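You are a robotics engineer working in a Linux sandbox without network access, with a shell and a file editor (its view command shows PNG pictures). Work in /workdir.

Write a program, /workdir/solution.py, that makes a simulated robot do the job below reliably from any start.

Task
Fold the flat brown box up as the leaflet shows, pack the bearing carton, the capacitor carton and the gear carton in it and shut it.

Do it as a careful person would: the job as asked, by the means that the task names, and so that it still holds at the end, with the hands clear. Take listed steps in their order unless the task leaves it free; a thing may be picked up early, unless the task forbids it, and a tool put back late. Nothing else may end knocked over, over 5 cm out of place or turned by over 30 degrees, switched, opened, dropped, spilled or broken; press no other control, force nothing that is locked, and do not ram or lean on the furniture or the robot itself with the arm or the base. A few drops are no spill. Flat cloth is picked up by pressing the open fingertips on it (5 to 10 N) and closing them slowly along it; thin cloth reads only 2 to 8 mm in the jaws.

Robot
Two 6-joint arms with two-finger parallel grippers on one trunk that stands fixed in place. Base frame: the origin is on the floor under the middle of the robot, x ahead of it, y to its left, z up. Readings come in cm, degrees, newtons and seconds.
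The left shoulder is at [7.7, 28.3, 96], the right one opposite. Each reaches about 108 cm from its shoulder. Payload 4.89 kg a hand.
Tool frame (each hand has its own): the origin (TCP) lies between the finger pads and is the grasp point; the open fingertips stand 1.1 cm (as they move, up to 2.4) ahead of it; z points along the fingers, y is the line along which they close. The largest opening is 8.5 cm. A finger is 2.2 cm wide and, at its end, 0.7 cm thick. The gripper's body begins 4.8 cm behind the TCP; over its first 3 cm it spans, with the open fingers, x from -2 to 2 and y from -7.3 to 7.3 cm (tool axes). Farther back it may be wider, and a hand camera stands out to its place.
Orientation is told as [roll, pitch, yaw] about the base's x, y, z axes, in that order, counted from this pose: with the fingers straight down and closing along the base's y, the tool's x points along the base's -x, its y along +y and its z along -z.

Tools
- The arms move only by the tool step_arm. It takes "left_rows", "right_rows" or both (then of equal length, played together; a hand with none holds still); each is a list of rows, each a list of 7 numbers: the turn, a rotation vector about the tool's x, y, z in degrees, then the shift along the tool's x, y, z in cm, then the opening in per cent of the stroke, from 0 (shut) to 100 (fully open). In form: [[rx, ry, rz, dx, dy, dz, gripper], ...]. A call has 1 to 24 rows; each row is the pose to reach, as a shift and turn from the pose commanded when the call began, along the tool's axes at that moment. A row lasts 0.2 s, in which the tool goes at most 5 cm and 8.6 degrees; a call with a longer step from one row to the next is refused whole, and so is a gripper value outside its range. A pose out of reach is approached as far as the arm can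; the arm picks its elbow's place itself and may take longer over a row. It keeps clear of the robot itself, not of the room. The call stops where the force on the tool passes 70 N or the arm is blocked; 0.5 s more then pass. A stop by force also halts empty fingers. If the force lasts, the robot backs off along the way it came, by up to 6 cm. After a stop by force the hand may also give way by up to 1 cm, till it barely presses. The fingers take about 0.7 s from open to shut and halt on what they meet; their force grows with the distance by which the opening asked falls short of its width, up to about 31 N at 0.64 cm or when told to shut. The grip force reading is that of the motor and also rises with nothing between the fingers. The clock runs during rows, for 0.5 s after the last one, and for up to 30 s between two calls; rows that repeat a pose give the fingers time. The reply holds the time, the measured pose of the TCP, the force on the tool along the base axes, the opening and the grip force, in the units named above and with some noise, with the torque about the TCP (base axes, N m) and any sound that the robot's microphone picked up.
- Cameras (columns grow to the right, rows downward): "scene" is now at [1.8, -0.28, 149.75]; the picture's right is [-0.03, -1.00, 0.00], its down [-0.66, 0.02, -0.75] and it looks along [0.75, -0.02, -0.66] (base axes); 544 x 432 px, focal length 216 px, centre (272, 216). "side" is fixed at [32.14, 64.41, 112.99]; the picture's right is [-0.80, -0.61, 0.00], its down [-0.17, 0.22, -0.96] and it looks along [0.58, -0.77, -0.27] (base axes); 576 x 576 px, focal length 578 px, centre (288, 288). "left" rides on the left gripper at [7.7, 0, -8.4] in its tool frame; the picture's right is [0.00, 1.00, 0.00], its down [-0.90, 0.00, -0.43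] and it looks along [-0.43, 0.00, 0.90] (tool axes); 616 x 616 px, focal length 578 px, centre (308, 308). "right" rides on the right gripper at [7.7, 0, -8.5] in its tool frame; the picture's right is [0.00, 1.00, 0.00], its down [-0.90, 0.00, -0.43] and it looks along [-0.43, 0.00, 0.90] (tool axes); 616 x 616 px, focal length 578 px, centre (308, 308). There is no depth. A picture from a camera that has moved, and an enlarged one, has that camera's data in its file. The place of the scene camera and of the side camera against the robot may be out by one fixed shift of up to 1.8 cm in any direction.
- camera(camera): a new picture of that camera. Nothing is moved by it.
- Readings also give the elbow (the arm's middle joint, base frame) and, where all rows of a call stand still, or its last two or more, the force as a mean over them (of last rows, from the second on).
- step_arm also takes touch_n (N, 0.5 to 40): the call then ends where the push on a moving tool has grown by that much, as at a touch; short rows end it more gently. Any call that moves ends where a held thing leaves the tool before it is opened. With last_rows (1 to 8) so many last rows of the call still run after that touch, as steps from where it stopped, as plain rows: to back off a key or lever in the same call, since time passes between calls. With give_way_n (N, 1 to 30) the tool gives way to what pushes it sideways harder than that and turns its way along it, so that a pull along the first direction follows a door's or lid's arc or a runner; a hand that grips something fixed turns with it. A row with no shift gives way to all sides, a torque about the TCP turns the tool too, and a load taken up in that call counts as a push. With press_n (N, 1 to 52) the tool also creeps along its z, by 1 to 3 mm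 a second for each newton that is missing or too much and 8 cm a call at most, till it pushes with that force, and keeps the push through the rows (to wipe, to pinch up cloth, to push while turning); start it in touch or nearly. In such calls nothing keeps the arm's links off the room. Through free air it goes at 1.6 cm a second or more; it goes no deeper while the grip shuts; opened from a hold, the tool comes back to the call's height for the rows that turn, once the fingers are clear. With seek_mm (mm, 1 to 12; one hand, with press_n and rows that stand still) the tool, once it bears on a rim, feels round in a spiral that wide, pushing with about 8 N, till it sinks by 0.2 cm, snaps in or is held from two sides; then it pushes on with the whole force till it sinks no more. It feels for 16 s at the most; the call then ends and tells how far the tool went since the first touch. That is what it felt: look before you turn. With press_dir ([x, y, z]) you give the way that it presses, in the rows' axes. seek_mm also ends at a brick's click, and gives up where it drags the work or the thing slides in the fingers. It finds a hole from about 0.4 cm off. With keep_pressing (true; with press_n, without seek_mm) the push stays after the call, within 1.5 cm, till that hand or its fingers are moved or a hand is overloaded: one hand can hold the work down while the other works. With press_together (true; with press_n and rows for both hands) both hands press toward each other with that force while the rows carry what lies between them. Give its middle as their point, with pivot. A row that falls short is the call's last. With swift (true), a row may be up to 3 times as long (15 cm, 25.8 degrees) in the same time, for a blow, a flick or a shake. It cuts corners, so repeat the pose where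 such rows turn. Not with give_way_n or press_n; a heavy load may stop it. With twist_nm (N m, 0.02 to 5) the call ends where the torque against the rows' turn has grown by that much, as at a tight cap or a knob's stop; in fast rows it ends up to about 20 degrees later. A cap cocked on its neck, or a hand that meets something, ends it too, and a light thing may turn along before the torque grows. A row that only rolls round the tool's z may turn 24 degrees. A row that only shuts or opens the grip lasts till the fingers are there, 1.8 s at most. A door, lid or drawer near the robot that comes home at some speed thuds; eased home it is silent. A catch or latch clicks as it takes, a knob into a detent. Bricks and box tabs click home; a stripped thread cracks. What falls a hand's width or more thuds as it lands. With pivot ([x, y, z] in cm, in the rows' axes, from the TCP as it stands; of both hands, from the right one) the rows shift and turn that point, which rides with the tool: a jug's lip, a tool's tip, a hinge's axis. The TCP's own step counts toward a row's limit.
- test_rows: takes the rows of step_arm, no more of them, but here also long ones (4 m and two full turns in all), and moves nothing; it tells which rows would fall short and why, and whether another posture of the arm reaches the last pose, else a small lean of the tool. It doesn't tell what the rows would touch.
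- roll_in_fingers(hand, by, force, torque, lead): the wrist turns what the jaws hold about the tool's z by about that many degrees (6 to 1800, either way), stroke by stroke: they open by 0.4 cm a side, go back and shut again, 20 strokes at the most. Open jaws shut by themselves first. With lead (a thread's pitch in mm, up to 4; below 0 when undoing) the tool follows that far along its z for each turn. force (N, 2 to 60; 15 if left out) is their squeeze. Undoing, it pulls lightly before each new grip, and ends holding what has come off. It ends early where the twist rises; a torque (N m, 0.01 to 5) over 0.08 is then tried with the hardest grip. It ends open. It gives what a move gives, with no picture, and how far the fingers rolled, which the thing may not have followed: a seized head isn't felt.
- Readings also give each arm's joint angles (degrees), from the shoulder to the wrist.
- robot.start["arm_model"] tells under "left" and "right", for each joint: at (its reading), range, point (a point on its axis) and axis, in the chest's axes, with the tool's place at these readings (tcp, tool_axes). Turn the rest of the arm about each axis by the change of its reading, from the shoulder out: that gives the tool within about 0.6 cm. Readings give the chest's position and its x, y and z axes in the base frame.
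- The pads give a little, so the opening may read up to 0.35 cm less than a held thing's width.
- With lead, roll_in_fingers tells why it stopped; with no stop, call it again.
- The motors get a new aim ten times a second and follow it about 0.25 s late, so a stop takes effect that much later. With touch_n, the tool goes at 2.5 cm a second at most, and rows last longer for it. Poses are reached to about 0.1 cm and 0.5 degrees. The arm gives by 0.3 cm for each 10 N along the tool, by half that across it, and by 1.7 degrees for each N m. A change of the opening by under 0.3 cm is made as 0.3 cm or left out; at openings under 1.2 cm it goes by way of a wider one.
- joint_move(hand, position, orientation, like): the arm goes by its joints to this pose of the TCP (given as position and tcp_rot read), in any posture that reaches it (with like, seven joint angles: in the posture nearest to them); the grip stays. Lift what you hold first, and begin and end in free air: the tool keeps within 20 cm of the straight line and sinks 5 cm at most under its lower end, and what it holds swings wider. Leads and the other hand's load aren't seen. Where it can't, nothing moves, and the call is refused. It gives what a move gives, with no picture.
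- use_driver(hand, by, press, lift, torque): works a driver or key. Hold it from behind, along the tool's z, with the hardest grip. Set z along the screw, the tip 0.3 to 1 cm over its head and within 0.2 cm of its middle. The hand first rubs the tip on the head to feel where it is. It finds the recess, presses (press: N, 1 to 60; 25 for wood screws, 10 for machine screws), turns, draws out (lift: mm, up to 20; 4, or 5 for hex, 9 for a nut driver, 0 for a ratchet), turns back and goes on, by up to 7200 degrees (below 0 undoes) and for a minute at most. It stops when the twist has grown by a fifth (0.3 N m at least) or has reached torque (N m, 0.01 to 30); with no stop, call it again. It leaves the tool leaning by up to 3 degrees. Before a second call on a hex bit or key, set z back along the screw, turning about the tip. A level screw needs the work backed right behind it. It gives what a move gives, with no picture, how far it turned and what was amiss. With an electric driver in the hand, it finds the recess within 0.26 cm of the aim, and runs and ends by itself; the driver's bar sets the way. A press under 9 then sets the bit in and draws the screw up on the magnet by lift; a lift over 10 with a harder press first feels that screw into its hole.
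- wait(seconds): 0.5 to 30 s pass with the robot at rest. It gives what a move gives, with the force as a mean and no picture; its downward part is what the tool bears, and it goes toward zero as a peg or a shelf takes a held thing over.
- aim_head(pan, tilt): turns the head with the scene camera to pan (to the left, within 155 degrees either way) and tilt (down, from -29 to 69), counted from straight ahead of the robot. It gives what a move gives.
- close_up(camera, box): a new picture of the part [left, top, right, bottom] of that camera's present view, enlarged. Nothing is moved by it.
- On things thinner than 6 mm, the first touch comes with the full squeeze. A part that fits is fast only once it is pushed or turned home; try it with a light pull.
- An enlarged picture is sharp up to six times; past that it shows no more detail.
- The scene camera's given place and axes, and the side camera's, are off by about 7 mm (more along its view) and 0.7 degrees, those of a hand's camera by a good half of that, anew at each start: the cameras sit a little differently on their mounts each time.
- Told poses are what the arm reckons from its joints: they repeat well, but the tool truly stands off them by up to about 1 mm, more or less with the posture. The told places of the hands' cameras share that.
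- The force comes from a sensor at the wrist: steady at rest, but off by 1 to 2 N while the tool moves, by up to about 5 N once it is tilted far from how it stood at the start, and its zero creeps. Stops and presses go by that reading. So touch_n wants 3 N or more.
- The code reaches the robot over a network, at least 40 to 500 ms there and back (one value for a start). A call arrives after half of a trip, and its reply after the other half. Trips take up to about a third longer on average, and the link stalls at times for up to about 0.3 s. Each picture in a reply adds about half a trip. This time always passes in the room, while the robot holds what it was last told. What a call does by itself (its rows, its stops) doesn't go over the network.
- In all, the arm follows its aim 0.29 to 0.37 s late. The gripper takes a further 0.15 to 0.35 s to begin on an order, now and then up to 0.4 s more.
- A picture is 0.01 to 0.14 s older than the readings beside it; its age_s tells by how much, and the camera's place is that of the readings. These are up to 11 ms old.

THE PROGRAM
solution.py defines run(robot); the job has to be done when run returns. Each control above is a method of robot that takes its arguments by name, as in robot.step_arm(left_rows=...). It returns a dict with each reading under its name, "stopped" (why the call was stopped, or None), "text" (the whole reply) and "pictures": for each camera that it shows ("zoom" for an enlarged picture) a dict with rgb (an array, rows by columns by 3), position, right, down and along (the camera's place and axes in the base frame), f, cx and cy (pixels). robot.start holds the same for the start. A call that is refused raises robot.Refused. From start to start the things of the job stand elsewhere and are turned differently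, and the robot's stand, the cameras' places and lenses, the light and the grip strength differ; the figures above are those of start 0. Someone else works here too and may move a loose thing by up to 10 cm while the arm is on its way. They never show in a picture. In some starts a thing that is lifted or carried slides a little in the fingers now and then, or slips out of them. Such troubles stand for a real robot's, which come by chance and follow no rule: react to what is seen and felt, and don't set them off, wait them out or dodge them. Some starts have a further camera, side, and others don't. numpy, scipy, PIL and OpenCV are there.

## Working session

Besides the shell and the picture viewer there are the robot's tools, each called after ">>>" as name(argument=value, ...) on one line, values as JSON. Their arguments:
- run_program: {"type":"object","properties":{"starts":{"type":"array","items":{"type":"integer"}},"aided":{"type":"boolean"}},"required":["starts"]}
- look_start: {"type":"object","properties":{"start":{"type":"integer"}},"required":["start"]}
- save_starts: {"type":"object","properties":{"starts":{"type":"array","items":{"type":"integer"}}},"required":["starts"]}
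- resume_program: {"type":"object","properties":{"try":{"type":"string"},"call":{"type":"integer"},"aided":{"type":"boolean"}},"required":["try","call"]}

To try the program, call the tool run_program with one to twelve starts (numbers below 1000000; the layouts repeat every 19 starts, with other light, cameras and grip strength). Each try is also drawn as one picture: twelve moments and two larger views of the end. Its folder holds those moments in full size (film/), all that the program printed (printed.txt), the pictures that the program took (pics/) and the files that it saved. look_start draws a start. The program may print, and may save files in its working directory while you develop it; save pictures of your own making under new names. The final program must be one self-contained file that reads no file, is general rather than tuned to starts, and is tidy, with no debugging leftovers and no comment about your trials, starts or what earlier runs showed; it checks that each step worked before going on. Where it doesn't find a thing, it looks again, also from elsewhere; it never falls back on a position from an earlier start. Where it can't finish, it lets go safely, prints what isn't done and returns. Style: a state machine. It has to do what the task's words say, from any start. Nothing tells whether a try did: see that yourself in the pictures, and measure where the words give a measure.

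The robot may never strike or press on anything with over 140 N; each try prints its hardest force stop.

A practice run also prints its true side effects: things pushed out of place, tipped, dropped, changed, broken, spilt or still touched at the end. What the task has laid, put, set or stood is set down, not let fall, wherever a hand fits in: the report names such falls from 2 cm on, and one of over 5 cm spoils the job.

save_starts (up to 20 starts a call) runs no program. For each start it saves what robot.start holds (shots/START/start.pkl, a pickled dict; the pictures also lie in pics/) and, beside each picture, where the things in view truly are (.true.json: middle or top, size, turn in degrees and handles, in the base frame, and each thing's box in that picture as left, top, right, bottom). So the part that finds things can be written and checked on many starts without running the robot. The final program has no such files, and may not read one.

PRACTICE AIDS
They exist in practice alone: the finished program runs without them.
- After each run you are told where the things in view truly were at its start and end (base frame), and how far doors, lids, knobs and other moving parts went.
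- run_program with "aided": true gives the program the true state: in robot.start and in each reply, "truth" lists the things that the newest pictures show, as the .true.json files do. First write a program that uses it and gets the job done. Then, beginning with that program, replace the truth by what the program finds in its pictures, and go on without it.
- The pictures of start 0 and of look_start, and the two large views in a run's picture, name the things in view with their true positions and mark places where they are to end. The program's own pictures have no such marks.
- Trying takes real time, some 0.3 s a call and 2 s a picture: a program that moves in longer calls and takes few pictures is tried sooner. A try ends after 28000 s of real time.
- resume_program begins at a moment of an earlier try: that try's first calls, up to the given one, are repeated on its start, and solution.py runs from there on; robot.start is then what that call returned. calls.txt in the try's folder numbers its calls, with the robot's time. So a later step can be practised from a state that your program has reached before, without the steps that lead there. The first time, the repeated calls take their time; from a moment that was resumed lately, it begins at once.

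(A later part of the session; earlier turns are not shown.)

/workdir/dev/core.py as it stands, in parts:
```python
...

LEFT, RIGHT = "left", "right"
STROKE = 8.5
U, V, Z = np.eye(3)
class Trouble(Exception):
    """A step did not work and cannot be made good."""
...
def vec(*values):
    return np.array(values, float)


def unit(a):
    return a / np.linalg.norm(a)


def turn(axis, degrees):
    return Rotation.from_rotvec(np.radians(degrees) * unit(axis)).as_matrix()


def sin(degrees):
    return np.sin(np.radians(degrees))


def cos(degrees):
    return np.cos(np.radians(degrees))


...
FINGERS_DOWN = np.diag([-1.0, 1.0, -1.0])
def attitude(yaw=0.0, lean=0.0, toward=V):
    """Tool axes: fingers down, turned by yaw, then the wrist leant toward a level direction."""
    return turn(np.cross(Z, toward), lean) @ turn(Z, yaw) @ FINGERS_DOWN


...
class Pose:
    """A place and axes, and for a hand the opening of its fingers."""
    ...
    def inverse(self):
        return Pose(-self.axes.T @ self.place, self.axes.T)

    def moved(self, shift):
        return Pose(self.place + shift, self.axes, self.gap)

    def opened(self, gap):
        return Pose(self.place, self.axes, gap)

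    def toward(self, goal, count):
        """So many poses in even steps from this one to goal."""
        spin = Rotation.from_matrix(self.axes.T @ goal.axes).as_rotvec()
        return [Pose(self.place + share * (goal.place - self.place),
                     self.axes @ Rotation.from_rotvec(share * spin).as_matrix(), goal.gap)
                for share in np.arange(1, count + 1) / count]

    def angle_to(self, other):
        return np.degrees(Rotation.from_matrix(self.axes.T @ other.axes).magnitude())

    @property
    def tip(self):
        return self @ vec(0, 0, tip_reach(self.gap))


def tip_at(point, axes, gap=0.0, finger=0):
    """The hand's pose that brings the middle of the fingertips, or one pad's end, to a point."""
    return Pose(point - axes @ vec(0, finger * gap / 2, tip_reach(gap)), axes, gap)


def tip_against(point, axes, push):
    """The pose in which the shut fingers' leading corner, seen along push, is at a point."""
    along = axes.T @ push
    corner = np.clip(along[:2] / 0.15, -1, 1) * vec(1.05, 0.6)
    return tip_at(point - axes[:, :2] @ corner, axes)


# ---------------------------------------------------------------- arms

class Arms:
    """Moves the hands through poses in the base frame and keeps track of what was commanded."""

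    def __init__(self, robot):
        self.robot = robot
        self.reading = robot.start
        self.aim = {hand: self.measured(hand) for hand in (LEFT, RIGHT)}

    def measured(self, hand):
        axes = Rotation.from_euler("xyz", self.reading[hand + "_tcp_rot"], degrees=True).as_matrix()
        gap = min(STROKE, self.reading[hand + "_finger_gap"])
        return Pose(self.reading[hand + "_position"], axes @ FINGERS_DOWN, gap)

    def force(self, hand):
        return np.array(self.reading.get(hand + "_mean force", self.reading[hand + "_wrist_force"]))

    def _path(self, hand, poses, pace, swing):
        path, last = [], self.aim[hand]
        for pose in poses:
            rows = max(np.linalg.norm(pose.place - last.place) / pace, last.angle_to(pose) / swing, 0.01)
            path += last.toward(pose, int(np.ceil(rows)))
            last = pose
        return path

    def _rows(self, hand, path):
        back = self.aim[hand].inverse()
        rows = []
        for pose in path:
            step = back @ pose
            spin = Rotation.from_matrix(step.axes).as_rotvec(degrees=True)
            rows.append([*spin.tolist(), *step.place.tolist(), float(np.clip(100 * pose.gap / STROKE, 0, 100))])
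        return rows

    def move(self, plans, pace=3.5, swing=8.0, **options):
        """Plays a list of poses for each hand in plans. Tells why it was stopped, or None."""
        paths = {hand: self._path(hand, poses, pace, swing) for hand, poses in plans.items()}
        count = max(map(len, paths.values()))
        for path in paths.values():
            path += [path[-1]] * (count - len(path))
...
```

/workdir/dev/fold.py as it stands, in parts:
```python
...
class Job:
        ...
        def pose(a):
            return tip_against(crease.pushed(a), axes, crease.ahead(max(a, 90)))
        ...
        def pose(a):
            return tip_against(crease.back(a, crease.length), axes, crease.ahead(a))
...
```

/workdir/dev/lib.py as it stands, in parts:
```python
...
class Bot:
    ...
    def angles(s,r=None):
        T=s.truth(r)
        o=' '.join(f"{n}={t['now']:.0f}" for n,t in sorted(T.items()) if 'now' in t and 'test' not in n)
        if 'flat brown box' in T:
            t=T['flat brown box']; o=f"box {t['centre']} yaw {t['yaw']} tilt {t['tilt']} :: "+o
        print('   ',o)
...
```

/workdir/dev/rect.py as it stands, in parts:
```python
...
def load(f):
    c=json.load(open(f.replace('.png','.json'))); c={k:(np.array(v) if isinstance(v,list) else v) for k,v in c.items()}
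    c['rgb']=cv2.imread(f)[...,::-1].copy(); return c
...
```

View /workdir/m1.png

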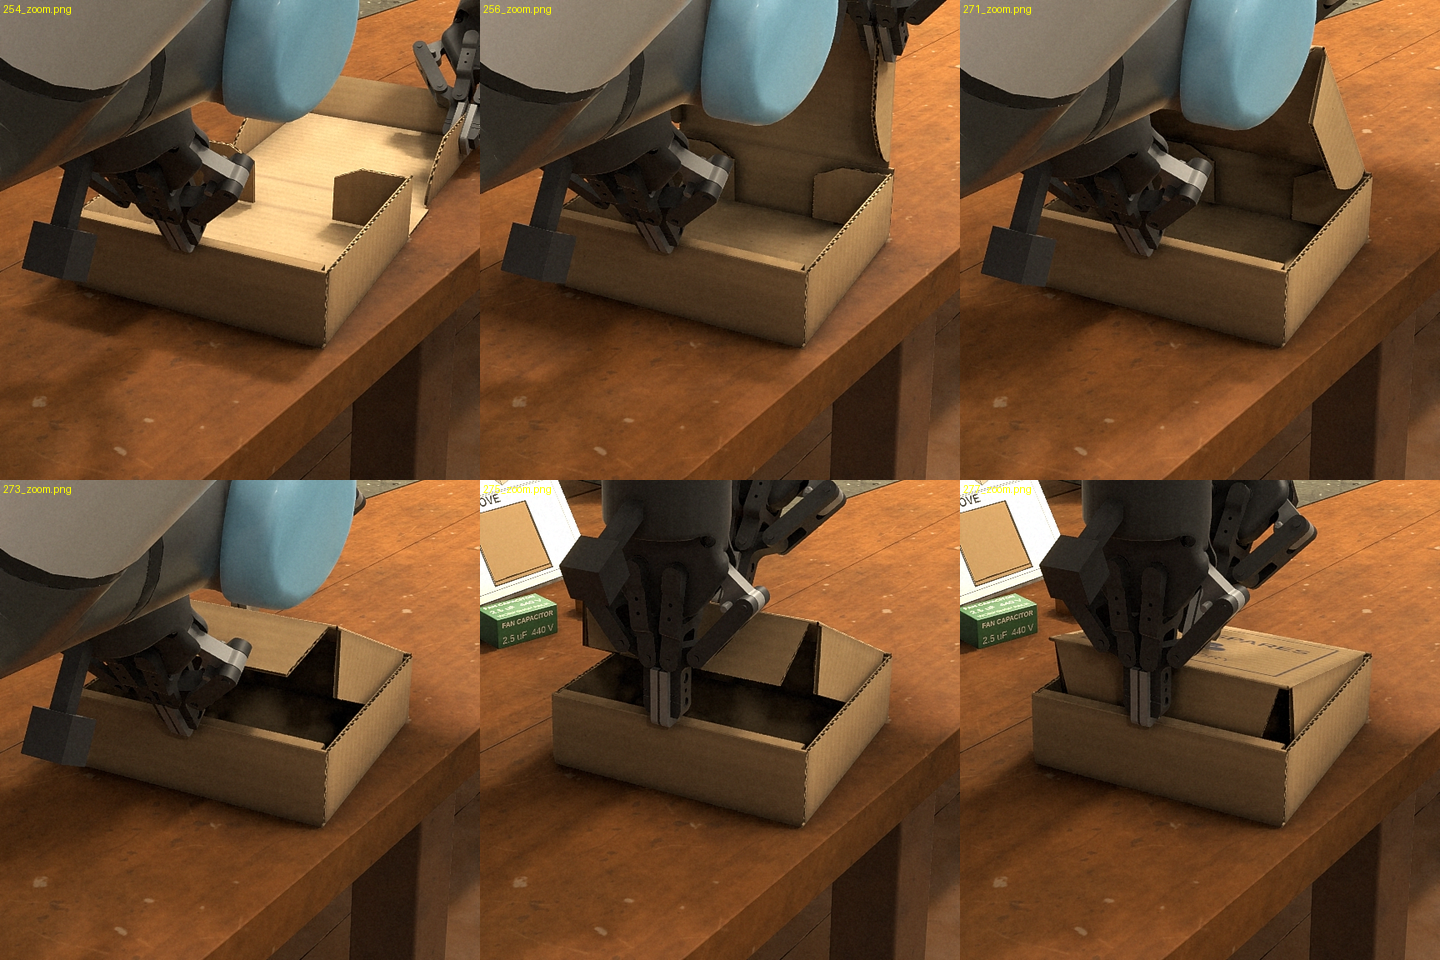

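```bash
cd /workdir/dev && cat > reach.py <<'EOF'
import pickle, json, glob, numpy as np
exec(open('core.py').read())
def slack(hand, pose):
    sg=1 if hand==LEFT else -1
    sh=vec(6,42*sg,96); z=pose.axes[:,2]
    w=pose.place-24.2*z-sh
    r=np.hypot(*w[:2]); az=np.arctan2(w[1],w[0])+sg*np.arcsin(13.3/r)
    e=vec(np.cos(az),np.sin(az),0); n=np.cross(Z,e)
    a5=unit(np.cross(z,n)); a5*=np.sign(a5@e)
    w1=w-10*a5
    return 81.6-np.hypot(w1@e,w1[2])
if __name__=='__main__':
  for s in range(19):
    T={}
    for f in glob.glob(f'../shots/{s}/pics/*.true.json'):
        j=json.load(open(f))
        for t in (j if isinstance(j,list) else j.get('things',j.get('truth'))): T[t['name']]=t
    o=f"{s:2d}"
    for n in ('bearing carton','capacitor carton','gear carton'):
        c=np.array(T[n]['centre']); y=T[n]['yaw']+90; o+=' |'
        for h in (LEFT,RIGHT):
            best=99
            for t in range(0,60):
                d=turn(Z,y)@-U
                p=tip_at(vec(c[0],c[1],77.2)-0.5*d,attitude(y,t,d),7)
                if slack(h,p)>0.7: best=t;break
            o+=f" {h[0]}{best:2d}"
    print(o)
  print(slack(RIGHT,tip_at(vec(74.7,6.6,76)+turn(Z,10)@vec(14.03,-19.4,9),attitude(10))))
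EOF
python3 reach.py
```

```text
 0 | l22 r99 | l29 r99 | l49 r18
 1 | l 9 r43 | l20 r26 | l99 r 5
 2 | l17 r99 | l20 r38 | l31 r99
 3 | l14 r42 | l24 r16 | l40 r 2
 4 | l 0 r29 | l 0 r 7 | l 0 r 0
 5 | l 0 r 0 | l 0 r 0 | l 8 r 0
 6 | l 0 r29 | l 2 r13 | l32 r 0
 7 | l 0 r32 | l 5 r12 | l10 r 0
 8 | l 0 r19 | l 9 r 8 | l14 r 0
 9 | l 0 r32 | l 0 r16 | l 0 r 0
10 | l11 r26 | l31 r13 | l99 r 4
11 | l 0 r23 | l 0 r 0 | l 6 r 0
12 | l 0 r24 | l 0 r10 | l 9 r 0
13 | l21 r99 | l50 r21 | l99 r18
14 | l 8 r36 | l15 r26 | l23 r 4
15 | l10 r99 | l19 r49 | l37 r17
16 | l 2 r99 | l 4 r32 | l35 r11
17 | l20 r99 | l17 r99 | l99 r28
18 | l 0 r 4 | l 8 r 0 | l19 r 0
-0.540386101326078
```

```bash
cd /workdir && ls shots/0/pics; python3 - <<'EOF'
import pickle, numpy as np, cv2
tiles=[]
for s in range(19):
    S=pickle.load(open(f'shots/{s}/start.pkl','rb'))
    c=S['pictures']['scene']; im=c['rgb'][110:300,160:400]
    t=cv2.resize(im,(300,238),interpolation=cv2.INTER_CUBIC).copy()
    cv2.putText(t,str(s),(2,14),0,0.5,(255,255,0),1); tiles.append(t)
    print(s, np.round(c['position'],1), c['f'], S['head pan, tilt'], S['left_position'], S['right_position'], S['left_tcp_rot'], S['pictures']['left']['f'])
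tiles.append(tiles[0]*0)
M=np.vstack([np.hstack(tiles[i:i+5]) for i in range(0,20,5)])
cv2.imwrite('m1.png',M[...,::-1])
EOF
```

```text
000_left.json
000_left.png
000_left.true.json
000_right.json
000_right.png
000_right.true.json
000_scene.json
000_scene.png
000_scene.true.json
000_side.json
000_side.png
000_side.true.json
0 [  1.8  -0.3 149.8] 216.5 [-1.5, 41.0] [68.37, 36.31, 103.44] [53.65, -16.12, 103.04] [0.0, 0.1, 0.0] 578.5
1 [  1.6  -0.6 149.4] 229.3 [-3.3, 42.9] [59.28, 19.08, 99.97] [70.85, -35.4, 102.48] [0.0, 0.0, 0.0] 578.5
2 [  1.8   0.6 149.7] 238.9 [3.6, 41.1] [69.48, 40.18, 105.6] [63.31, -26.25, 99.77] [0.0, 0.0, 0.0] 578.5
3 [  1.5   0.3 149.2] 210.9 [1.9, 43.8] [53.35, 17.21, 101.58] [66.76, -34.45, 108.89] [0.0, 0.0, 0.0] 578.5
4 [ 2.100e+00 -1.000e-01  1.504e+02] 273.2 [-0.5, 37.4] [61.37, 34.62, 107.67] [53.39, -16.98, 105.06] [0.0, 0.0, 0.0] 578.5
5 [  0.9  -0.8 148.4] 210.9 [-4.9, 48.9] [54.19, 14.39, 109.82] [53.83, -36.28, 105.81] [-0.1, 0.1, 0.0] 578.5
6 [  1.1   1.3 148.7] 255.9 [7.5, 46.8] [52.07, 20.62, 108.22] [64.69, -23.61, 103.5] [0.0, 0.1, 0.0] 578.5
7 [  1.4   0.7 149.1] 251.5 [3.8, 44.8] [68.58, 41.42, 104.37] [53.37, -17.04, 109.48] [-0.1, -0.2, -0.2] 578.5
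8 [  1.5   0.3 149.2] 271.3 [1.6, 44.3] [66.87, 32.63, 106.57] [66.1, -33.18, 109.6] [0.0, 0.0, 0.0] 578.5
9 [  1.    2.2 148.8] 266.8 [13.0, 46.2] [55.24, 35.7, 103.21] [54.66, -12.37, 107.58] [0.0, -0.1, 0.0] 578.5
10 [  1.8   0.8 149.8] 273.4 [4.3, 40.8] [64.38, 19.9, 107.09] [62.8, -28.39, 109.87] [0.1, 0.0, -0.1] 578.5
11 [  2.2   1.6 150.9] 239.3 [8.6, 35.1] [55.07, 24.71, 106.37] [52.13, -20.56, 107.51] [0.0, 0.0, 0.0] 578.5
12 [  0.5   2.7 148.4] 231.9 [16.6, 49.1] [57.83, 30.28, 103.77] [51.96, -21.02, 108.41] [0.0, 0.0, 0.0] 578.5
13 [  1.5  -2.9 150. ] 247.0 [-15.9, 40.0] [66.08, 25.55, 103.54] [50.09, -25.13, 107.12] [0.0, 0.0, 0.0] 578.5
14 [  1.5  -0.  149.2] 255.0 [0.0, 43.9] [66.89, 31.74, 101.47] [52.16, -20.42, 99.88] [0.0, 0.0, 0.0] 578.5
15 [  0.6   2.6 148.5] 277.3 [15.5, 48.3] [51.01, 33.89, 105.4] [62.18, -18.39, 99.88] [0.0, 0.0, -0.1] 578.5
16 [  1.6   0.9 149.5] 279.9 [5.1, 42.4] [60.92, 31.77, 108.29] [52.12, -20.56, 105.53] [0.0, 0.0, 0.1] 578.5
17 [  2.    0.6 150.1] 237.1 [3.4, 39.3] [52.55, 29.13, 108.6] [53.17, -17.78, 106.85] [0.0, 0.0, 0.0] 578.5
18 [  2.    2.5 150.7] 262.4 [13.5, 35.8] [67.16, 27.31, 104.41] [56.76, -34.99, 102.9] [0.0, 0.0, -0.1] 578.5
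```

View /workdir/m1.png

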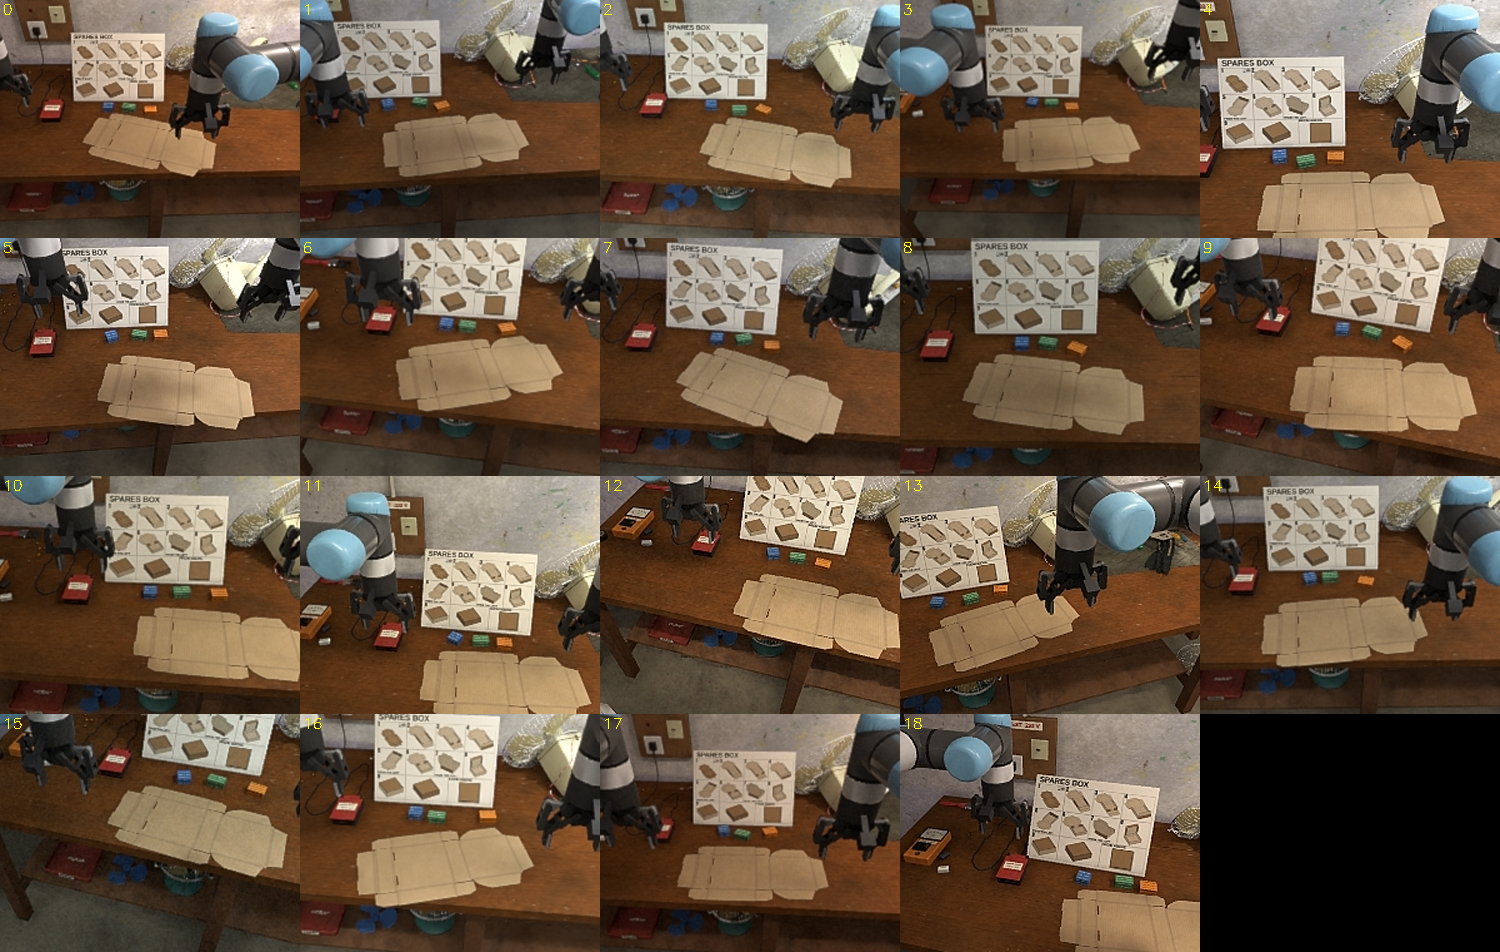

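```bash
cd /workdir && grep -h "NOTE" runs/*/printed.txt | sed 's/NOTE [0-9.]* //' | sed 's/[0-9]\+\(\.[0-9]\+\)\?/#/g' | cut -c1-330 | sort | uniq -c | sort -rn | head -24; grep -l test_rows runs/*/calls.txt | head -3; grep -h -i "fall short\|all rows\|every row" runs/*/printed.txt | head -5 | cut -c1-400
```

```text
      1    ['stops so far: #, the hardest at # N', 'stopped in row # (left hand): the force on the tool passed its limit at # N (the readings are from after the stop); the commanded pose is now the measured one']
      1    ['stopped in row # (left hand): the held thing left the tool; the commanded pose is now the measured one']
      1    ['right hand out of reach, approached as far as the arm can: row # (row #: joint # at its end (# is at the shoulder); short by # cm and # degrees)']
      1    ['left hand out of reach, approached as far as the arm can: row # (row #: joint # at its end (# is at the shoulder); short by # cm and # degrees)']
      1    ['heard: click, click']
```

```bash
cd /workdir && cat dev/rect.py; cat runs/028_start0/pics/227_zoom.json; echo; python3 -c "
import json
j=json.load(open('shots/0/pics/000_scene.true.json'))
j=j if isinstance(j,list) else j.get('things')
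for t in j:
    if 'brown' not in t['name'] or t['name'] in('flat brown box','flat brown box lid'): print(t)
" | cut -c1-330
```

```text
import json,numpy as np,cv2
def load(f):
    c=json.load(open(f.replace('.png','.json'))); c={k:(np.array(v) if isinstance(v,list) else v) for k,v in c.items()}
    c['rgb']=cv2.imread(f)[...,::-1].copy(); return c
def proj(c,P):
    d=np.asarray(P)-c['position']; z=d@c['along']
    return np.stack([c['cx']+c['f']*(d@c['right'])/z,c['cy']+c['f']*(d@c['down'])/z],-1)
def rect(c,o,a,ur,vr,s,z=76.3):
    u=np.arange(ur[0],ur[1],1/s);v=np.arange(vr[0],vr[1],1/s)
    U,Vv=np.meshgrid(u,v,indexing='ij'); a=np.radians(a)
    P=np.stack([o[0]+U*np.cos(a)-Vv*np.sin(a),o[1]+U*np.sin(a)+Vv*np.cos(a),U*0+z],-1)
    m=(proj(c,P)-0.5).astype(np.float32)
    return cv2.remap(c['rgb'],m[...,0],m[...,1],cv2.INTER_CUBIC)
{"position": [1.69, -0.26, 149.76], "right": [-0.0263, -0.9997, 0.0001], "down": [-0.6558, 0.0172, -0.7547], "along": [0.7544, -0.0199, -0.6561], "f": 1050.8, "cx": 359.4, "cy": 140.8, "age_s": 0.023}
{'name': 'flat brown box', 'centre': [81.0, 0.3, 76.1], 'size': [17.3, 16.3, 0.3], 'yaw': 161.0, 'tilt': 0, 'foot_top_z': [76.0, 76.3], 'box': [245, 207, 286, 236]}
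{'name': 'bearing carton', 'centre': [100.8, 11.0, 77.2], 'size': [4.4, 4.4, 2.4], 'yaw': -95.0, 'tilt': 0, 'foot_top_z': [76.0, 78.4], 'box': [242, 192, 251, 200]}
{'name': 'capacitor carton', 'centre': [99.9, 1.7, 77.3], 'size': [5.8, 3.4, 2.6], 'yaw': -103.0, 'tilt': 0, 'foot_top_z': [76.0, 78.6], 'box': [257, 192, 269, 200]}
{'name': 'gear carton', 'centre': [97.9, -7.9, 77.1], 'size': [5.2, 4.0, 2.2], 'yaw': -91.0, 'tilt': 0, 'foot_top_z': [76.0, 78.2], 'box': [276, 195, 285, 202]}
{'name': 'flat brown box lid', 'centre': [74.3, -19.2, 76.1], 'moves': 'turns', 'axis': [-0.95, 0.32, 0.0], 'pivot': [76.8, -12.0, 76.1], 'now': 0.0, 'shut_open': [90.0, 0.0], 'box': [288, 215, 325, 246]}
{'name': 'test block lid', 'centre': [97.3, 35.0, 79.0], 'handles': [[91.4, 35.0, 79.5]], 'moves': 'turns', 'axis': [0.0, 1.0, 0.0], 'pivot': [103.2, 35.0, 79.7], 'now': -0.0, 'shut_open': [0.0, 100.0], 'box': [192, 189, 211, 204]}
{'name': 'quick-connect test block', 'centre': [98.0, 35.0, 78.1], 'size': [8.0, 12.0, 4.2], 'yaw': -90.0, 'tilt': 0, 'foot_top_z': [76.0, 80.1], 'box': [193, 189, 212, 208]}
```

```bash
cd /workdir/dev && cat > model.py <<'EOF'


# ---------------------------------------------------------------- the blank

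CARD = 0.3
HALF = CARD / 2
NEAR, FAR = -1, 1
NAME = {NEAR: "near", FAR: "far"}


def across(root, end, root_half, end_half):
    """The outline of a panel that hangs on a crease across the blank."""
    return [(-root_half, root), (root_half, root), (end_half, end), (-end_half, end)]


class Panel:
    """A convex piece of the flat blank. Its outline begins with the crease that it hangs on."""

    def __init__(self, parent, outline, side=FAR):
        corners = np.array([(side * u, v, 0.0) for u, v in outline])
        if np.cross(corners[1] - corners[0], corners[2] - corners[1])[2] < 0:
            corners = np.roll(corners[::-1], 2, axis=0)
        self.parent, self.corners = parent, corners
        spans = np.roll(corners, -1, axis=0) - corners
        self.runs = spans / np.linalg.norm(spans, axis=1, keepdims=True)
        self.outward = np.cross(self.runs, Z)
        counts = np.maximum(1, (np.linalg.norm(spans, axis=1) / 0.7).astype(int))
        self.edge = np.repeat(np.arange(len(corners)), counts)
        shares = np.concatenate([(np.arange(count) + 0.5) / count for count in counts])
        self.rim = corners[self.edge] + shares[:, None] * spans[self.edge]

    def folded(self, angle):
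        spin = turn(self.runs[0], angle)
        return Pose(self.corners[0] - spin @ self.corners[0], spin)

    def holds(self, points):
        return (points @ self.outward.T < (self.corners * self.outward).sum(axis=1)).all(axis=1)


PANELS = {
    "floor": Panel(None, across(-8.15, 8.15, 8.65, 8.65)),
    "front wall": Panel("floor", across(8.15, 12.95, 8.75, 8.75)),
    "wall top": Panel("front wall", across(12.95, 13.64, 8.35, 8.35)),
    "inner wall": Panel("wall top", across(13.64, 18.2, 8.35, 8.05)),
    "back wall": Panel("floor", across(-8.15, -12.97, 8.6, 8.6)),
    "lid": Panel("back wall", across(-12.97, -28.26, 8.25, 8.25)),
    "flap": Panel("lid", across(-28.26, -32.3, 7.7, 6.45)),
}
for which, word in NAME.items():
    PANELS.update({
        f"{word} side": Panel("floor", [(8.65, -7.85), (8.65, 7.85), (13.45, 7.85), (13.45, -7.85)], which),
        f"{word} front ear": Panel(f"{word} side", [(8.95, 7.82), (13.25, 7.82), (13.25, 11.8), (12.2, 13.75), (8.95, 13.75)], which),
        f"{word} back ear": Panel(f"{word} side", [(8.95, -7.82), (13.25, -7.82), (13.25, -11.35), (12.2, -13.3), (8.95, -13.3)], which),
        f"{word} wing": Panel("lid", [(8.2, -27.62), (8.2, -13.57), (8.9, -13.72), (9.65, -14.17), (10.5, -15.07),
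                                      (11.4, -16.37), (12.25, -17.97), (12.25, -26.02)], which),
        f"{word} tab": Panel("inner wall", [(3.1, 18.2), (6.3, 18.2), (6.3, 18.5), (3.1, 18.5)], which),
    })


def panel_poses(box, angles):
    """Where each panel's middle plane is when the creases stand at these angles."""
    poses = {"floor": box @ Pose(HALF * Z, np.eye(3))}
    for name, panel in PANELS.items():
        if panel.parent:
            poses[name] = poses[panel.parent] @ panel.folded(angles.get(name, 0.0))
    return poses
EOF
cat > plan.py <<'EOF'
import pickle, json, glob, numpy as np
exec(open('core.py').read()); exec(open('model.py').read())
def chain(S,hand,angles):
    m=S['arm_model'][hand]; pose=Pose(S['chest position'],np.array(S['chest axes']).T); J=[]
    for at,p,ax,q in zip(m['at'],np.array(m['point']),np.array(m['axis']),angles):
        J.append(pose@p)
        if ax.any():
            sp=turn(ax,q-at); pose=pose@Pose(p-sp@p,sp)
    return J,pose@Pose(m['tcp'],np.array(m['tool_axes']).T)
def ik(S,hand,goal):
    q0=np.array(S[hand+'_joint angles']); R=np.array(S['arm_model'][hand]['range']); R[2]=(-1,1); R[3,0]=13
    def err(q):
        t=chain(S,hand,q)[1]; return np.r_[t.place-goal.place,20*(t.axes-goal.axes).ravel()]
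    f=least_squares(err,q0,bounds=R.T,xtol=1e-3,ftol=1e-2)
    return f.x if np.linalg.norm(f.fun)<0.1 else None
def balls(S,hand,q,gap):
    J,t=chain(S,hand,q); W=t@vec(0,0,-24.2)
    B=[(t@vec(0,s*(gap/2+w),z),r) for s in(-1,1) for w,z,r in((0.3,1.2,1.2),(0.5,-0.8,1.3),(1.3,-3,2.0))]
    B+=[(t@vec(0,s*5,-6.3),2.3) for s in(-1,1)]+[(t@vec(0,0,z),4.3) for z in(-8,-12,-16,-20,-24,-27)]+[(t@vec(8.2,0,-9.5),2.2)]
    for a,b in((W,W+1.3*(J[5]-W)),(J[5],J[4]+0.2*(J[4]-J[5])),(J[4],J[3])):
        B+=[(a+s*(b-a),4.3) for s in np.linspace(0,1,int(np.linalg.norm(b-a)/3)+2)]
    return np.array([b[0] for b in B]),np.array([b[1] for b in B])
ang={n:90 for n in PANELS if n not in('floor','near tab','far tab')}; ang.update({'back wall':52,'lid':2,'flap':57})
edges={0:63,1:58,2:63,3:58,4:48,5:43,6:53,7:53,8:53,9:48,10:58,11:48,12:53,13:63,14:58,15:63,16:58,17:63,18:48}
YB=(6,10,13,16,19)
for s in range(19):
    S=pickle.load(open(f'../shots/{s}/start.pkl','rb')); T={}
    for f in glob.glob(f'../shots/{s}/pics/*.true.json'):
        j=json.load(open(f))
        for t in (j if isinstance(j,list) else j.get('things',j.get('truth'))): T[t['name']]=t
    if s==0: print(chain(S,LEFT,S['left_joint angles'])[1].place,S['left_position'])
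    pts={y:np.vstack([p@PANELS[n].rim for n,p in panel_poses(Pose([min(edges[s]+11,72.5),y,76],np.eye(3)),ang).items()]) for y in YB}
    o=f"{s:2d}"
    for n in ('bearing carton','capacitor carton','gear carton'):
        c=np.array(T[n]['centre']); y=T[n]['yaw']+90; best={yb:(-99,'') for yb in YB}
        for h in (LEFT,RIGHT):
            if (h==LEFT and c[1]<-13) or (h==RIGHT and c[1]>9): continue
            for t in range(0,37,6):
                d=turn(Z,y)@-U
                q=ik(S,h,tip_at(vec(c[0],c[1],77.2)-0.5*d,attitude(y,t,d),7))
                if q is None: continue
                C,r=balls(S,h,q,7)
                for yb in YB:
                    cl=(np.linalg.norm(pts[yb][:,None]-C,axis=2)-r).min()
                    best[yb]=max(best[yb],(round(cl,1),f'{h[0]}{t}'))
                break
        o+=' |'+''.join(f' {v[0]:4.1f}{v[1]:3s}' for v in best.values())
    print(o)
EOF
time python3 plan.py
```

```text
[ 68.38971287  36.35443766 103.43658242] [68.37, 36.31, 103.44]
 0 |  6.5l24  6.5l24  6.5l24  6.5l24  5.9l24 |  4.9l30  4.9l30  4.3l30  1.9l30 -0.4l30 | -1.7r18 -1.6r18  1.0r18  3.7r18  6.4r18
 1 |  7.9l12  7.9l12  7.9l12  7.9l12  7.0l12 |  5.5l24  5.5l24  4.2l24  1.8l24 -0.1l24 |  2.0r6   3.1r6   5.0r6   7.4r6  10.0r6 
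 2 |  8.0l18  7.7l18  7.7l18  7.7l18  7.7l18 |  3.7l24  3.7l24  3.7l24  3.3l24  1.9l24 |  4.9l30  4.9l30  3.2l30  0.8l30 -1.4l30
 3 |  6.6l18  6.6l18  6.6l18  6.4l18  4.1l18 |  4.6l24  3.0l24  0.8l24 -0.0r18  2.7r18 |  1.9r6   4.0r6   6.3r6   8.8r6  11.6r6 
 4 | 11.5l0  10.6l0  10.5l0  10.5l0  10.5l0  |  8.6l0   8.6l0   8.6l0   7.4l0   6.4l0  |  9.9l0   8.5l0   8.0l0   8.1l0   7.6l0 
 5 | 10.6l0   9.3l0   8.8l0   8.9l0   8.7l0  |  8.6l0   8.7l0   7.6l0   6.9l0   8.6r6  | -99.0    -99.0    -99.0    -99.0    -99.0   
 6 |  9.9l0   9.9l0   9.9l0   9.9l0   9.1l0  |  8.1l6   8.1l6   7.0l6   6.4l6   6.1l6  |  6.2r0   6.5r0   7.7r0   9.5r0  11.6r0 
 7 | 10.1l0  10.1l0  10.1l0  10.1l0   9.7l0  |  9.2l6   7.9l6   7.8l6   7.2l6   6.0l6  |  4.7r0   4.4r0   5.3r0   6.5r0   8.0r0 
 8 | 10.1l0  10.1l0   9.7l0   8.6l0   8.2l0  |  7.5l12  6.6l12  5.5l12  3.8l12  2.5r12 |  4.4r0   5.5r0   6.9r0   7.6r0   8.9r0 
 9 | 11.6l0  10.2l0   9.8l0   9.8l0   9.8l0  | 10.2l0  10.2l0  10.2l0  10.2l0   9.8l0  |  8.6l0   8.5l0   7.0l0   6.3l0   5.7l0 
10 |  6.5l12  6.5l12  5.7l12  5.1l12  4.5l12 |  2.3l30  0.3r12  1.2r12  3.3r12  5.9r12 |  5.6r6   8.7r6  11.2r6  13.8r6  16.5r6 
11 | 11.2l0  11.2l0  11.2l0  11.2l0  11.2l0  | 10.2l0   8.8l0   8.5l0   8.6l0   7.9l0  |  7.4l6   6.4r0   7.2r0   8.6r0  10.5r0 
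12 |  9.8l0   9.8l0   9.8l0   9.7l0   8.4l0  |  9.1l0   8.3l0   7.2l0   6.9l0   7.0l0  |  5.6r0   4.7r0   5.1r0   6.2r0   7.2r0 
13 |  5.8l24  5.8l24  5.8l24  5.8l24  5.4l24 | -2.2r24 -3.5r24 -1.3r24  1.4r24  4.2r24 |  0.8r18  4.3r18  7.0r18  9.8r18 12.6r18
14 |  7.1l12  7.1l12  7.1l12  6.7l12  5.9l12 |  5.8l18  5.8l18  5.2l18  4.2l18  2.3l18 |  2.0l24  2.3r6   3.9r6   5.9r6   7.6r6 
15 |  6.2l12  6.2l12  6.2l12  6.2l12  6.2l12 |  5.1l18  5.1l18  5.1l18  4.4l18  3.5l18 |  1.8l36 -0.6l36  0.2r18  2.7r18  5.4r18
16 |  8.6l6   8.0l6   8.0l6   8.0l6   8.0l6  |  6.7l6   6.7l6   6.7l6   6.4l6   5.0l6  |  0.6r12  0.6r12  2.4r12  4.8r12  7.5r12
17 |  6.4l24  6.4l24  6.4l24  6.4l24  6.4l24 |  5.5l18  5.5l18  5.5l18  5.5l18  5.1l18 | -2.7r30 -3.5r30 -0.9r30  1.9r30  4.8r30
18 |  9.8l0   9.8l0   9.1l0   8.1l0   7.7l0  |  6.9r0   6.8r0   7.6r0   9.1r0  11.0r0  |  6.9r0   9.0r0  11.1r0  13.4r0  15.7r0 
real	0m23.508s
user	0m21.085s
sys	0m0.402s
```

```bash
cd /workdir/dev && mkdir -p old && cp core.py fold.py devarms.py old/
python3 - <<'EOF'
s=open('/workdir/dev/core.py').read()
head=s[:s.index("# ---------------------------------------------------------------- arms")]
head=head.replace('''def tip_at(point''','''ORIGIN = Pose(vec(0, 0, 0), np.eye(3))


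def level_pose(x, y, z, yaw):
    return Pose([x, y, z], turn(Z, yaw))


def tip_at(point''').replace('''    def opened(self, gap):''','''    def drawn_back(self, by):
        return self.moved(-by * self.axes[:, 2])

    def opened(self, gap):''').replace('''    @property
    def tip(self):''','''    @property
    def yaw(self):
        return np.degrees(np.arctan2(self.axes[1, 0], self.axes[0, 0]))

    @property
    def tip(self):''')
arms='''# ---------------------------------------------------------------- arms

WRIST = 24.2  # from the TCP back to the middle of the wrist


class Arms:
    """Moves the hands through poses in the base frame and keeps track of what was commanded."""

    def __init__(self, robot):
        self.robot = robot
        self.reading = robot.start
        self.model = robot.start["arm_model"]
        self.chest = Pose(robot.start["chest position"], np.array(robot.start["chest axes"]).T)
        self.aim = {hand: self.measured(hand) for hand in HANDS}

    def measured(self, hand):
        axes = Rotation.from_euler("xyz", self.reading[hand + "_tcp_rot"], degrees=True).as_matrix()
        gap = min(STROKE, self.reading[hand + "_finger_gap"])
        return Pose(self.reading[hand + "_position"], axes @ FINGERS_DOWN, gap)

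    def joint_angles(self, hand):
        return np.array(self.reading[hand + "_joint angles"])

    def chain(self, hand, angles):
        """A point on each joint's axis, and the tool's pose, at these joint angles."""
        model, pose, joints = self.model[hand], self.chest, []
        for at, point, axis, angle in zip(model["at"], np.array(model["point"]), np.array(model["axis"]), angles):
            joints.append(pose @ point)
            if axis.any():
                spin = turn(axis, angle - at)
                pose = pose @ Pose(point - spin @ point, spin)
        return joints, pose @ Pose(model["tcp"], np.array(model["tool_axes"]).T)

    def posture(self, hand, goal):
        """Joint angles that reach the goal with the elbow still a little bent, or None."""
        def miss(angles):
            tool = self.chain(hand, angles)[1]
            return np.append(tool.place - goal.place, 20 * (tool.axes - goal.axes))

        low, high = np.array(self.model[hand]["range"]).T + vec(-1e-3, 1e-3)[:, None]
        low[3] += 11
        fit = least_squares(miss, np.clip(self.joint_angles(hand), low, high), bounds=(low, high), max_nfev=25)
        return fit.x if np.linalg.norm(fit.fun) < 0.1 else None

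    def balls(self, hand, angles, gap):
        """The arm's outline as balls, one row of x, y, z and radius for each."""
        joints, tool = self.chain(hand, angles)
        balls = [(tool @ vec(0, side * (gap / 2 + out), z), radius) for side in (-1, 1)
                 for out, z, radius in ((0.3, 1.3, 1.3), (0.5, -0.7, 1.4), (1.3, -3, 2.0))]
        balls += [(tool @ vec(0, side * 5, -6.3), 2.3) for side in (-1, 1)]
        balls += [(tool @ vec(0, 0, z), 4.3) for z in (-8, -12, -16, -20, -24, -27)]
        balls += [(tool @ vec(8.2, 0, -9.6), 2.2), (tool @ vec(5.5, 0, -13), 1.5)]
        wrist = tool @ vec(0, 0, -WRIST)
        for start, end, radius in ((wrist, wrist + 1.3 * (joints[5] - wrist), 4.3), (joints[5], joints[4], 4.3),
                                   (joints[4], joints[3], 5.0), (joints[3], joints[1], 7.0)):
            balls += [(point, radius) for point in np.linspace(start, end, int(np.linalg.norm(end - start) / 3) + 2)]
        return np.array([[*point, radius] for point, radius in balls])

    def _path(self, hand, poses, pace, swing):
        path, last = [], self.aim[hand]
        for pose in poses:
            rows = max(np.linalg.norm(pose.place - last.place) / pace, last.angle_to(pose) / swing, 0.01)
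            path += last.toward(pose, int(np.ceil(rows)))
            last = pose
        return path

    def _rows(self, hand, path):
        back = self.aim[hand].inverse()
        rows = []
        for pose in path:
            step = back @ pose
            spin = Rotation.from_matrix(step.axes).as_rotvec(degrees=True)
            rows.append([*spin.tolist(), *step.place.tolist(), float(np.clip(100 * pose.gap / STROKE, 0, 100))])
        return rows

    def _stopped_at(self, hand, path):
        """After a stop the commanded pose lies on the path, as far along as the tool got."""
        here = self.measured(hand)
        best, least = here.opened(self.aim[hand].gap), 0.5
        for start, end in zip([self.aim[hand]] + path, path):
            line = end.place - start.place
            share = np.clip((here.place - start.place) @ line / max(line @ line, 1e-9), 0, 1)
            place = start.place + share * line
            if np.linalg.norm(place - here.place) < least:
                spin = Rotation.from_matrix(start.axes.T @ end.axes).as_rotvec()
                best = Pose(place, start.axes @ Rotation.from_rotvec(spin * share).as_matrix(), end.gap)
                least = np.linalg.norm(place - here.place)
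        return best

    def move(self, plans, pace=3.5, swing=8.0, **options):
        """Plays a list of poses for each hand in plans. Tells why it was stopped, or None."""
        paths = {hand: self._path(hand, poses, pace, swing) for hand, poses in plans.items()}
        count = max(map(len, paths.values()))
        for path in paths.values():
            path += [path[-1]] * (count - len(path))
        size = int(np.ceil(count / np.ceil(count / 24)))
        for first in range(0, count, size):
            parts = {hand: path[first:first + size] for hand, path in paths.items()}
            rows = {hand + "_rows": self._rows(hand, part) for hand, part in parts.items()}
            self.reading = self.robot.step_arm(**rows, **options)
            stopped = self.reading["stopped"]
            self.note(plans, options)  #DEV
            for hand, part in parts.items():
                self.aim[hand] = self._stopped_at(hand, part) if stopped else part[-1]
            if stopped:
                return stopped
        return None

    def go(self, hand, *poses, **options):
        stopped = self.move({hand: list(poses)}, **options)
        if stopped:
            raise Trouble(f"the {hand} arm was stopped ({stopped})")

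    def fly(self, plans, **options):
        """Moves one hand or both to poses in free air, where the readings tell what is commanded."""
        stopped = self.move(plans, **options)
        if stopped:
            raise Trouble(f"the arms were stopped ({stopped})")
        for hand in plans:
            here, aim = self.measured(hand), self.aim[hand]
            self.aim[hand] = Pose(here.place if np.linalg.norm(here.place - aim.place) > 0.2 else aim.place,
                                  here.axes if here.angle_to(aim) > 0.7 else aim.axes, aim.gap)

    def feel(self, hand, shift, force=3.0, pace=0.12):
        """Moves by shift at the most, until the hand meets something. Tells whether it did."""
        return bool(self.move({hand: [self.aim[hand].moved(shift)]}, pace=pace, touch_n=force))

    def press(self, hand, force, *poses):
        """Presses straight down, on the spot or through the poses, and goes on pressing after the call."""
        aim = self.aim[hand]
        self.go(hand, *(poses or [aim] * 8), pace=0.6, swing=3.0, press_n=force, keep_pressing=True,
                press_dir=(-aim.axes.T @ Z).tolist())

    def grip(self, hand, gap):
        """Sets the opening and tells how wide the fingers then stand."""
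        self.move({hand: [self.aim[hand].opened(gap)]})
        return self.measured(hand).gap

    def wait(self, seconds):
        self.reading = self.robot.wait(seconds=seconds)
'''
head=head.replace('LEFT, RIGHT = "left", "right"\n','HANDS = LEFT, RIGHT = "left", "right"\n')
open('/workdir/dev/core.py','w').write(head+arms)
s=open('/workdir/dev/model.py').read()
s=s.replace('''        self.outward = np.cross(self.runs, Z)
''','''        self.outward = np.cross(self.runs, Z)
        self.depth = ((corners[0] - corners) @ self.outward[0]).max()
''')
s=s[:s.index("def panel_poses")]+'''CARTONS = {"bearing": vec(4.4, 4.4, 2.4), "capacitor": vec(3.4, 5.8, 2.6), "gear": vec(4.0, 5.2, 2.2)}


def panel_poses(box, angles):
    """Where each panel's middle plane is. The inner wall's angle counts both creases of the wall's top."""
    roll = angles.get("inner wall", 0.0)
    top = max(roll / 4, roll - 90)
    angles = {**angles, "wall top": top, "inner wall": roll - top}
    poses = {"floor": box @ ORIGIN.moved(HALF * Z)}
    for name, panel in PANELS.items():
        if panel.parent:
            poses[name] = poses[panel.parent] @ panel.folded(angles.get(name, 0.0))
    return poses


class Crease:
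    """A crease seen end on, in the box frame: a point of it and the ways in which its panel can point."""

    def __init__(self, name, angles, u=0.0, v=0.0):
        panel = PANELS[name]
        parent = panel_poses(ORIGIN, angles)[panel.parent]
        root, run = panel.corners[0], panel.runs[0]
        self.point = parent @ (root + (vec(u, v, 0) - root) @ run * run)
        self.out, self.up = parent.axes @ -panel.outward[0], parent.axes @ Z
        self.name, self.length = name, panel.depth

    def along(self, angle):
        return cos(angle) * self.out + sin(angle) * self.up

    def ahead(self, angle):
        """The direction in which the panel moves as it is folded."""
        return self.along(angle + 90)

    def back(self, angle, radius):
        """A point on the panel's outer face."""
        return self.point + radius * self.along(angle) - HALF * self.ahead(angle)

    def pushing(self, angle, axes):
        """The pose in which upright shut fingers hold the panel at this angle."""
        if self.along(angle) @ (self.out - self.out[2] * Z) * (1 if self.up[2] > 0 else -1) < 0:
            return tip_against(self.back(angle, self.length - 1.4), axes, self.ahead(angle))
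        return None
'''
open('/workdir/dev/model.py','w').write(s)
EOF
```

```text
(no output)
```

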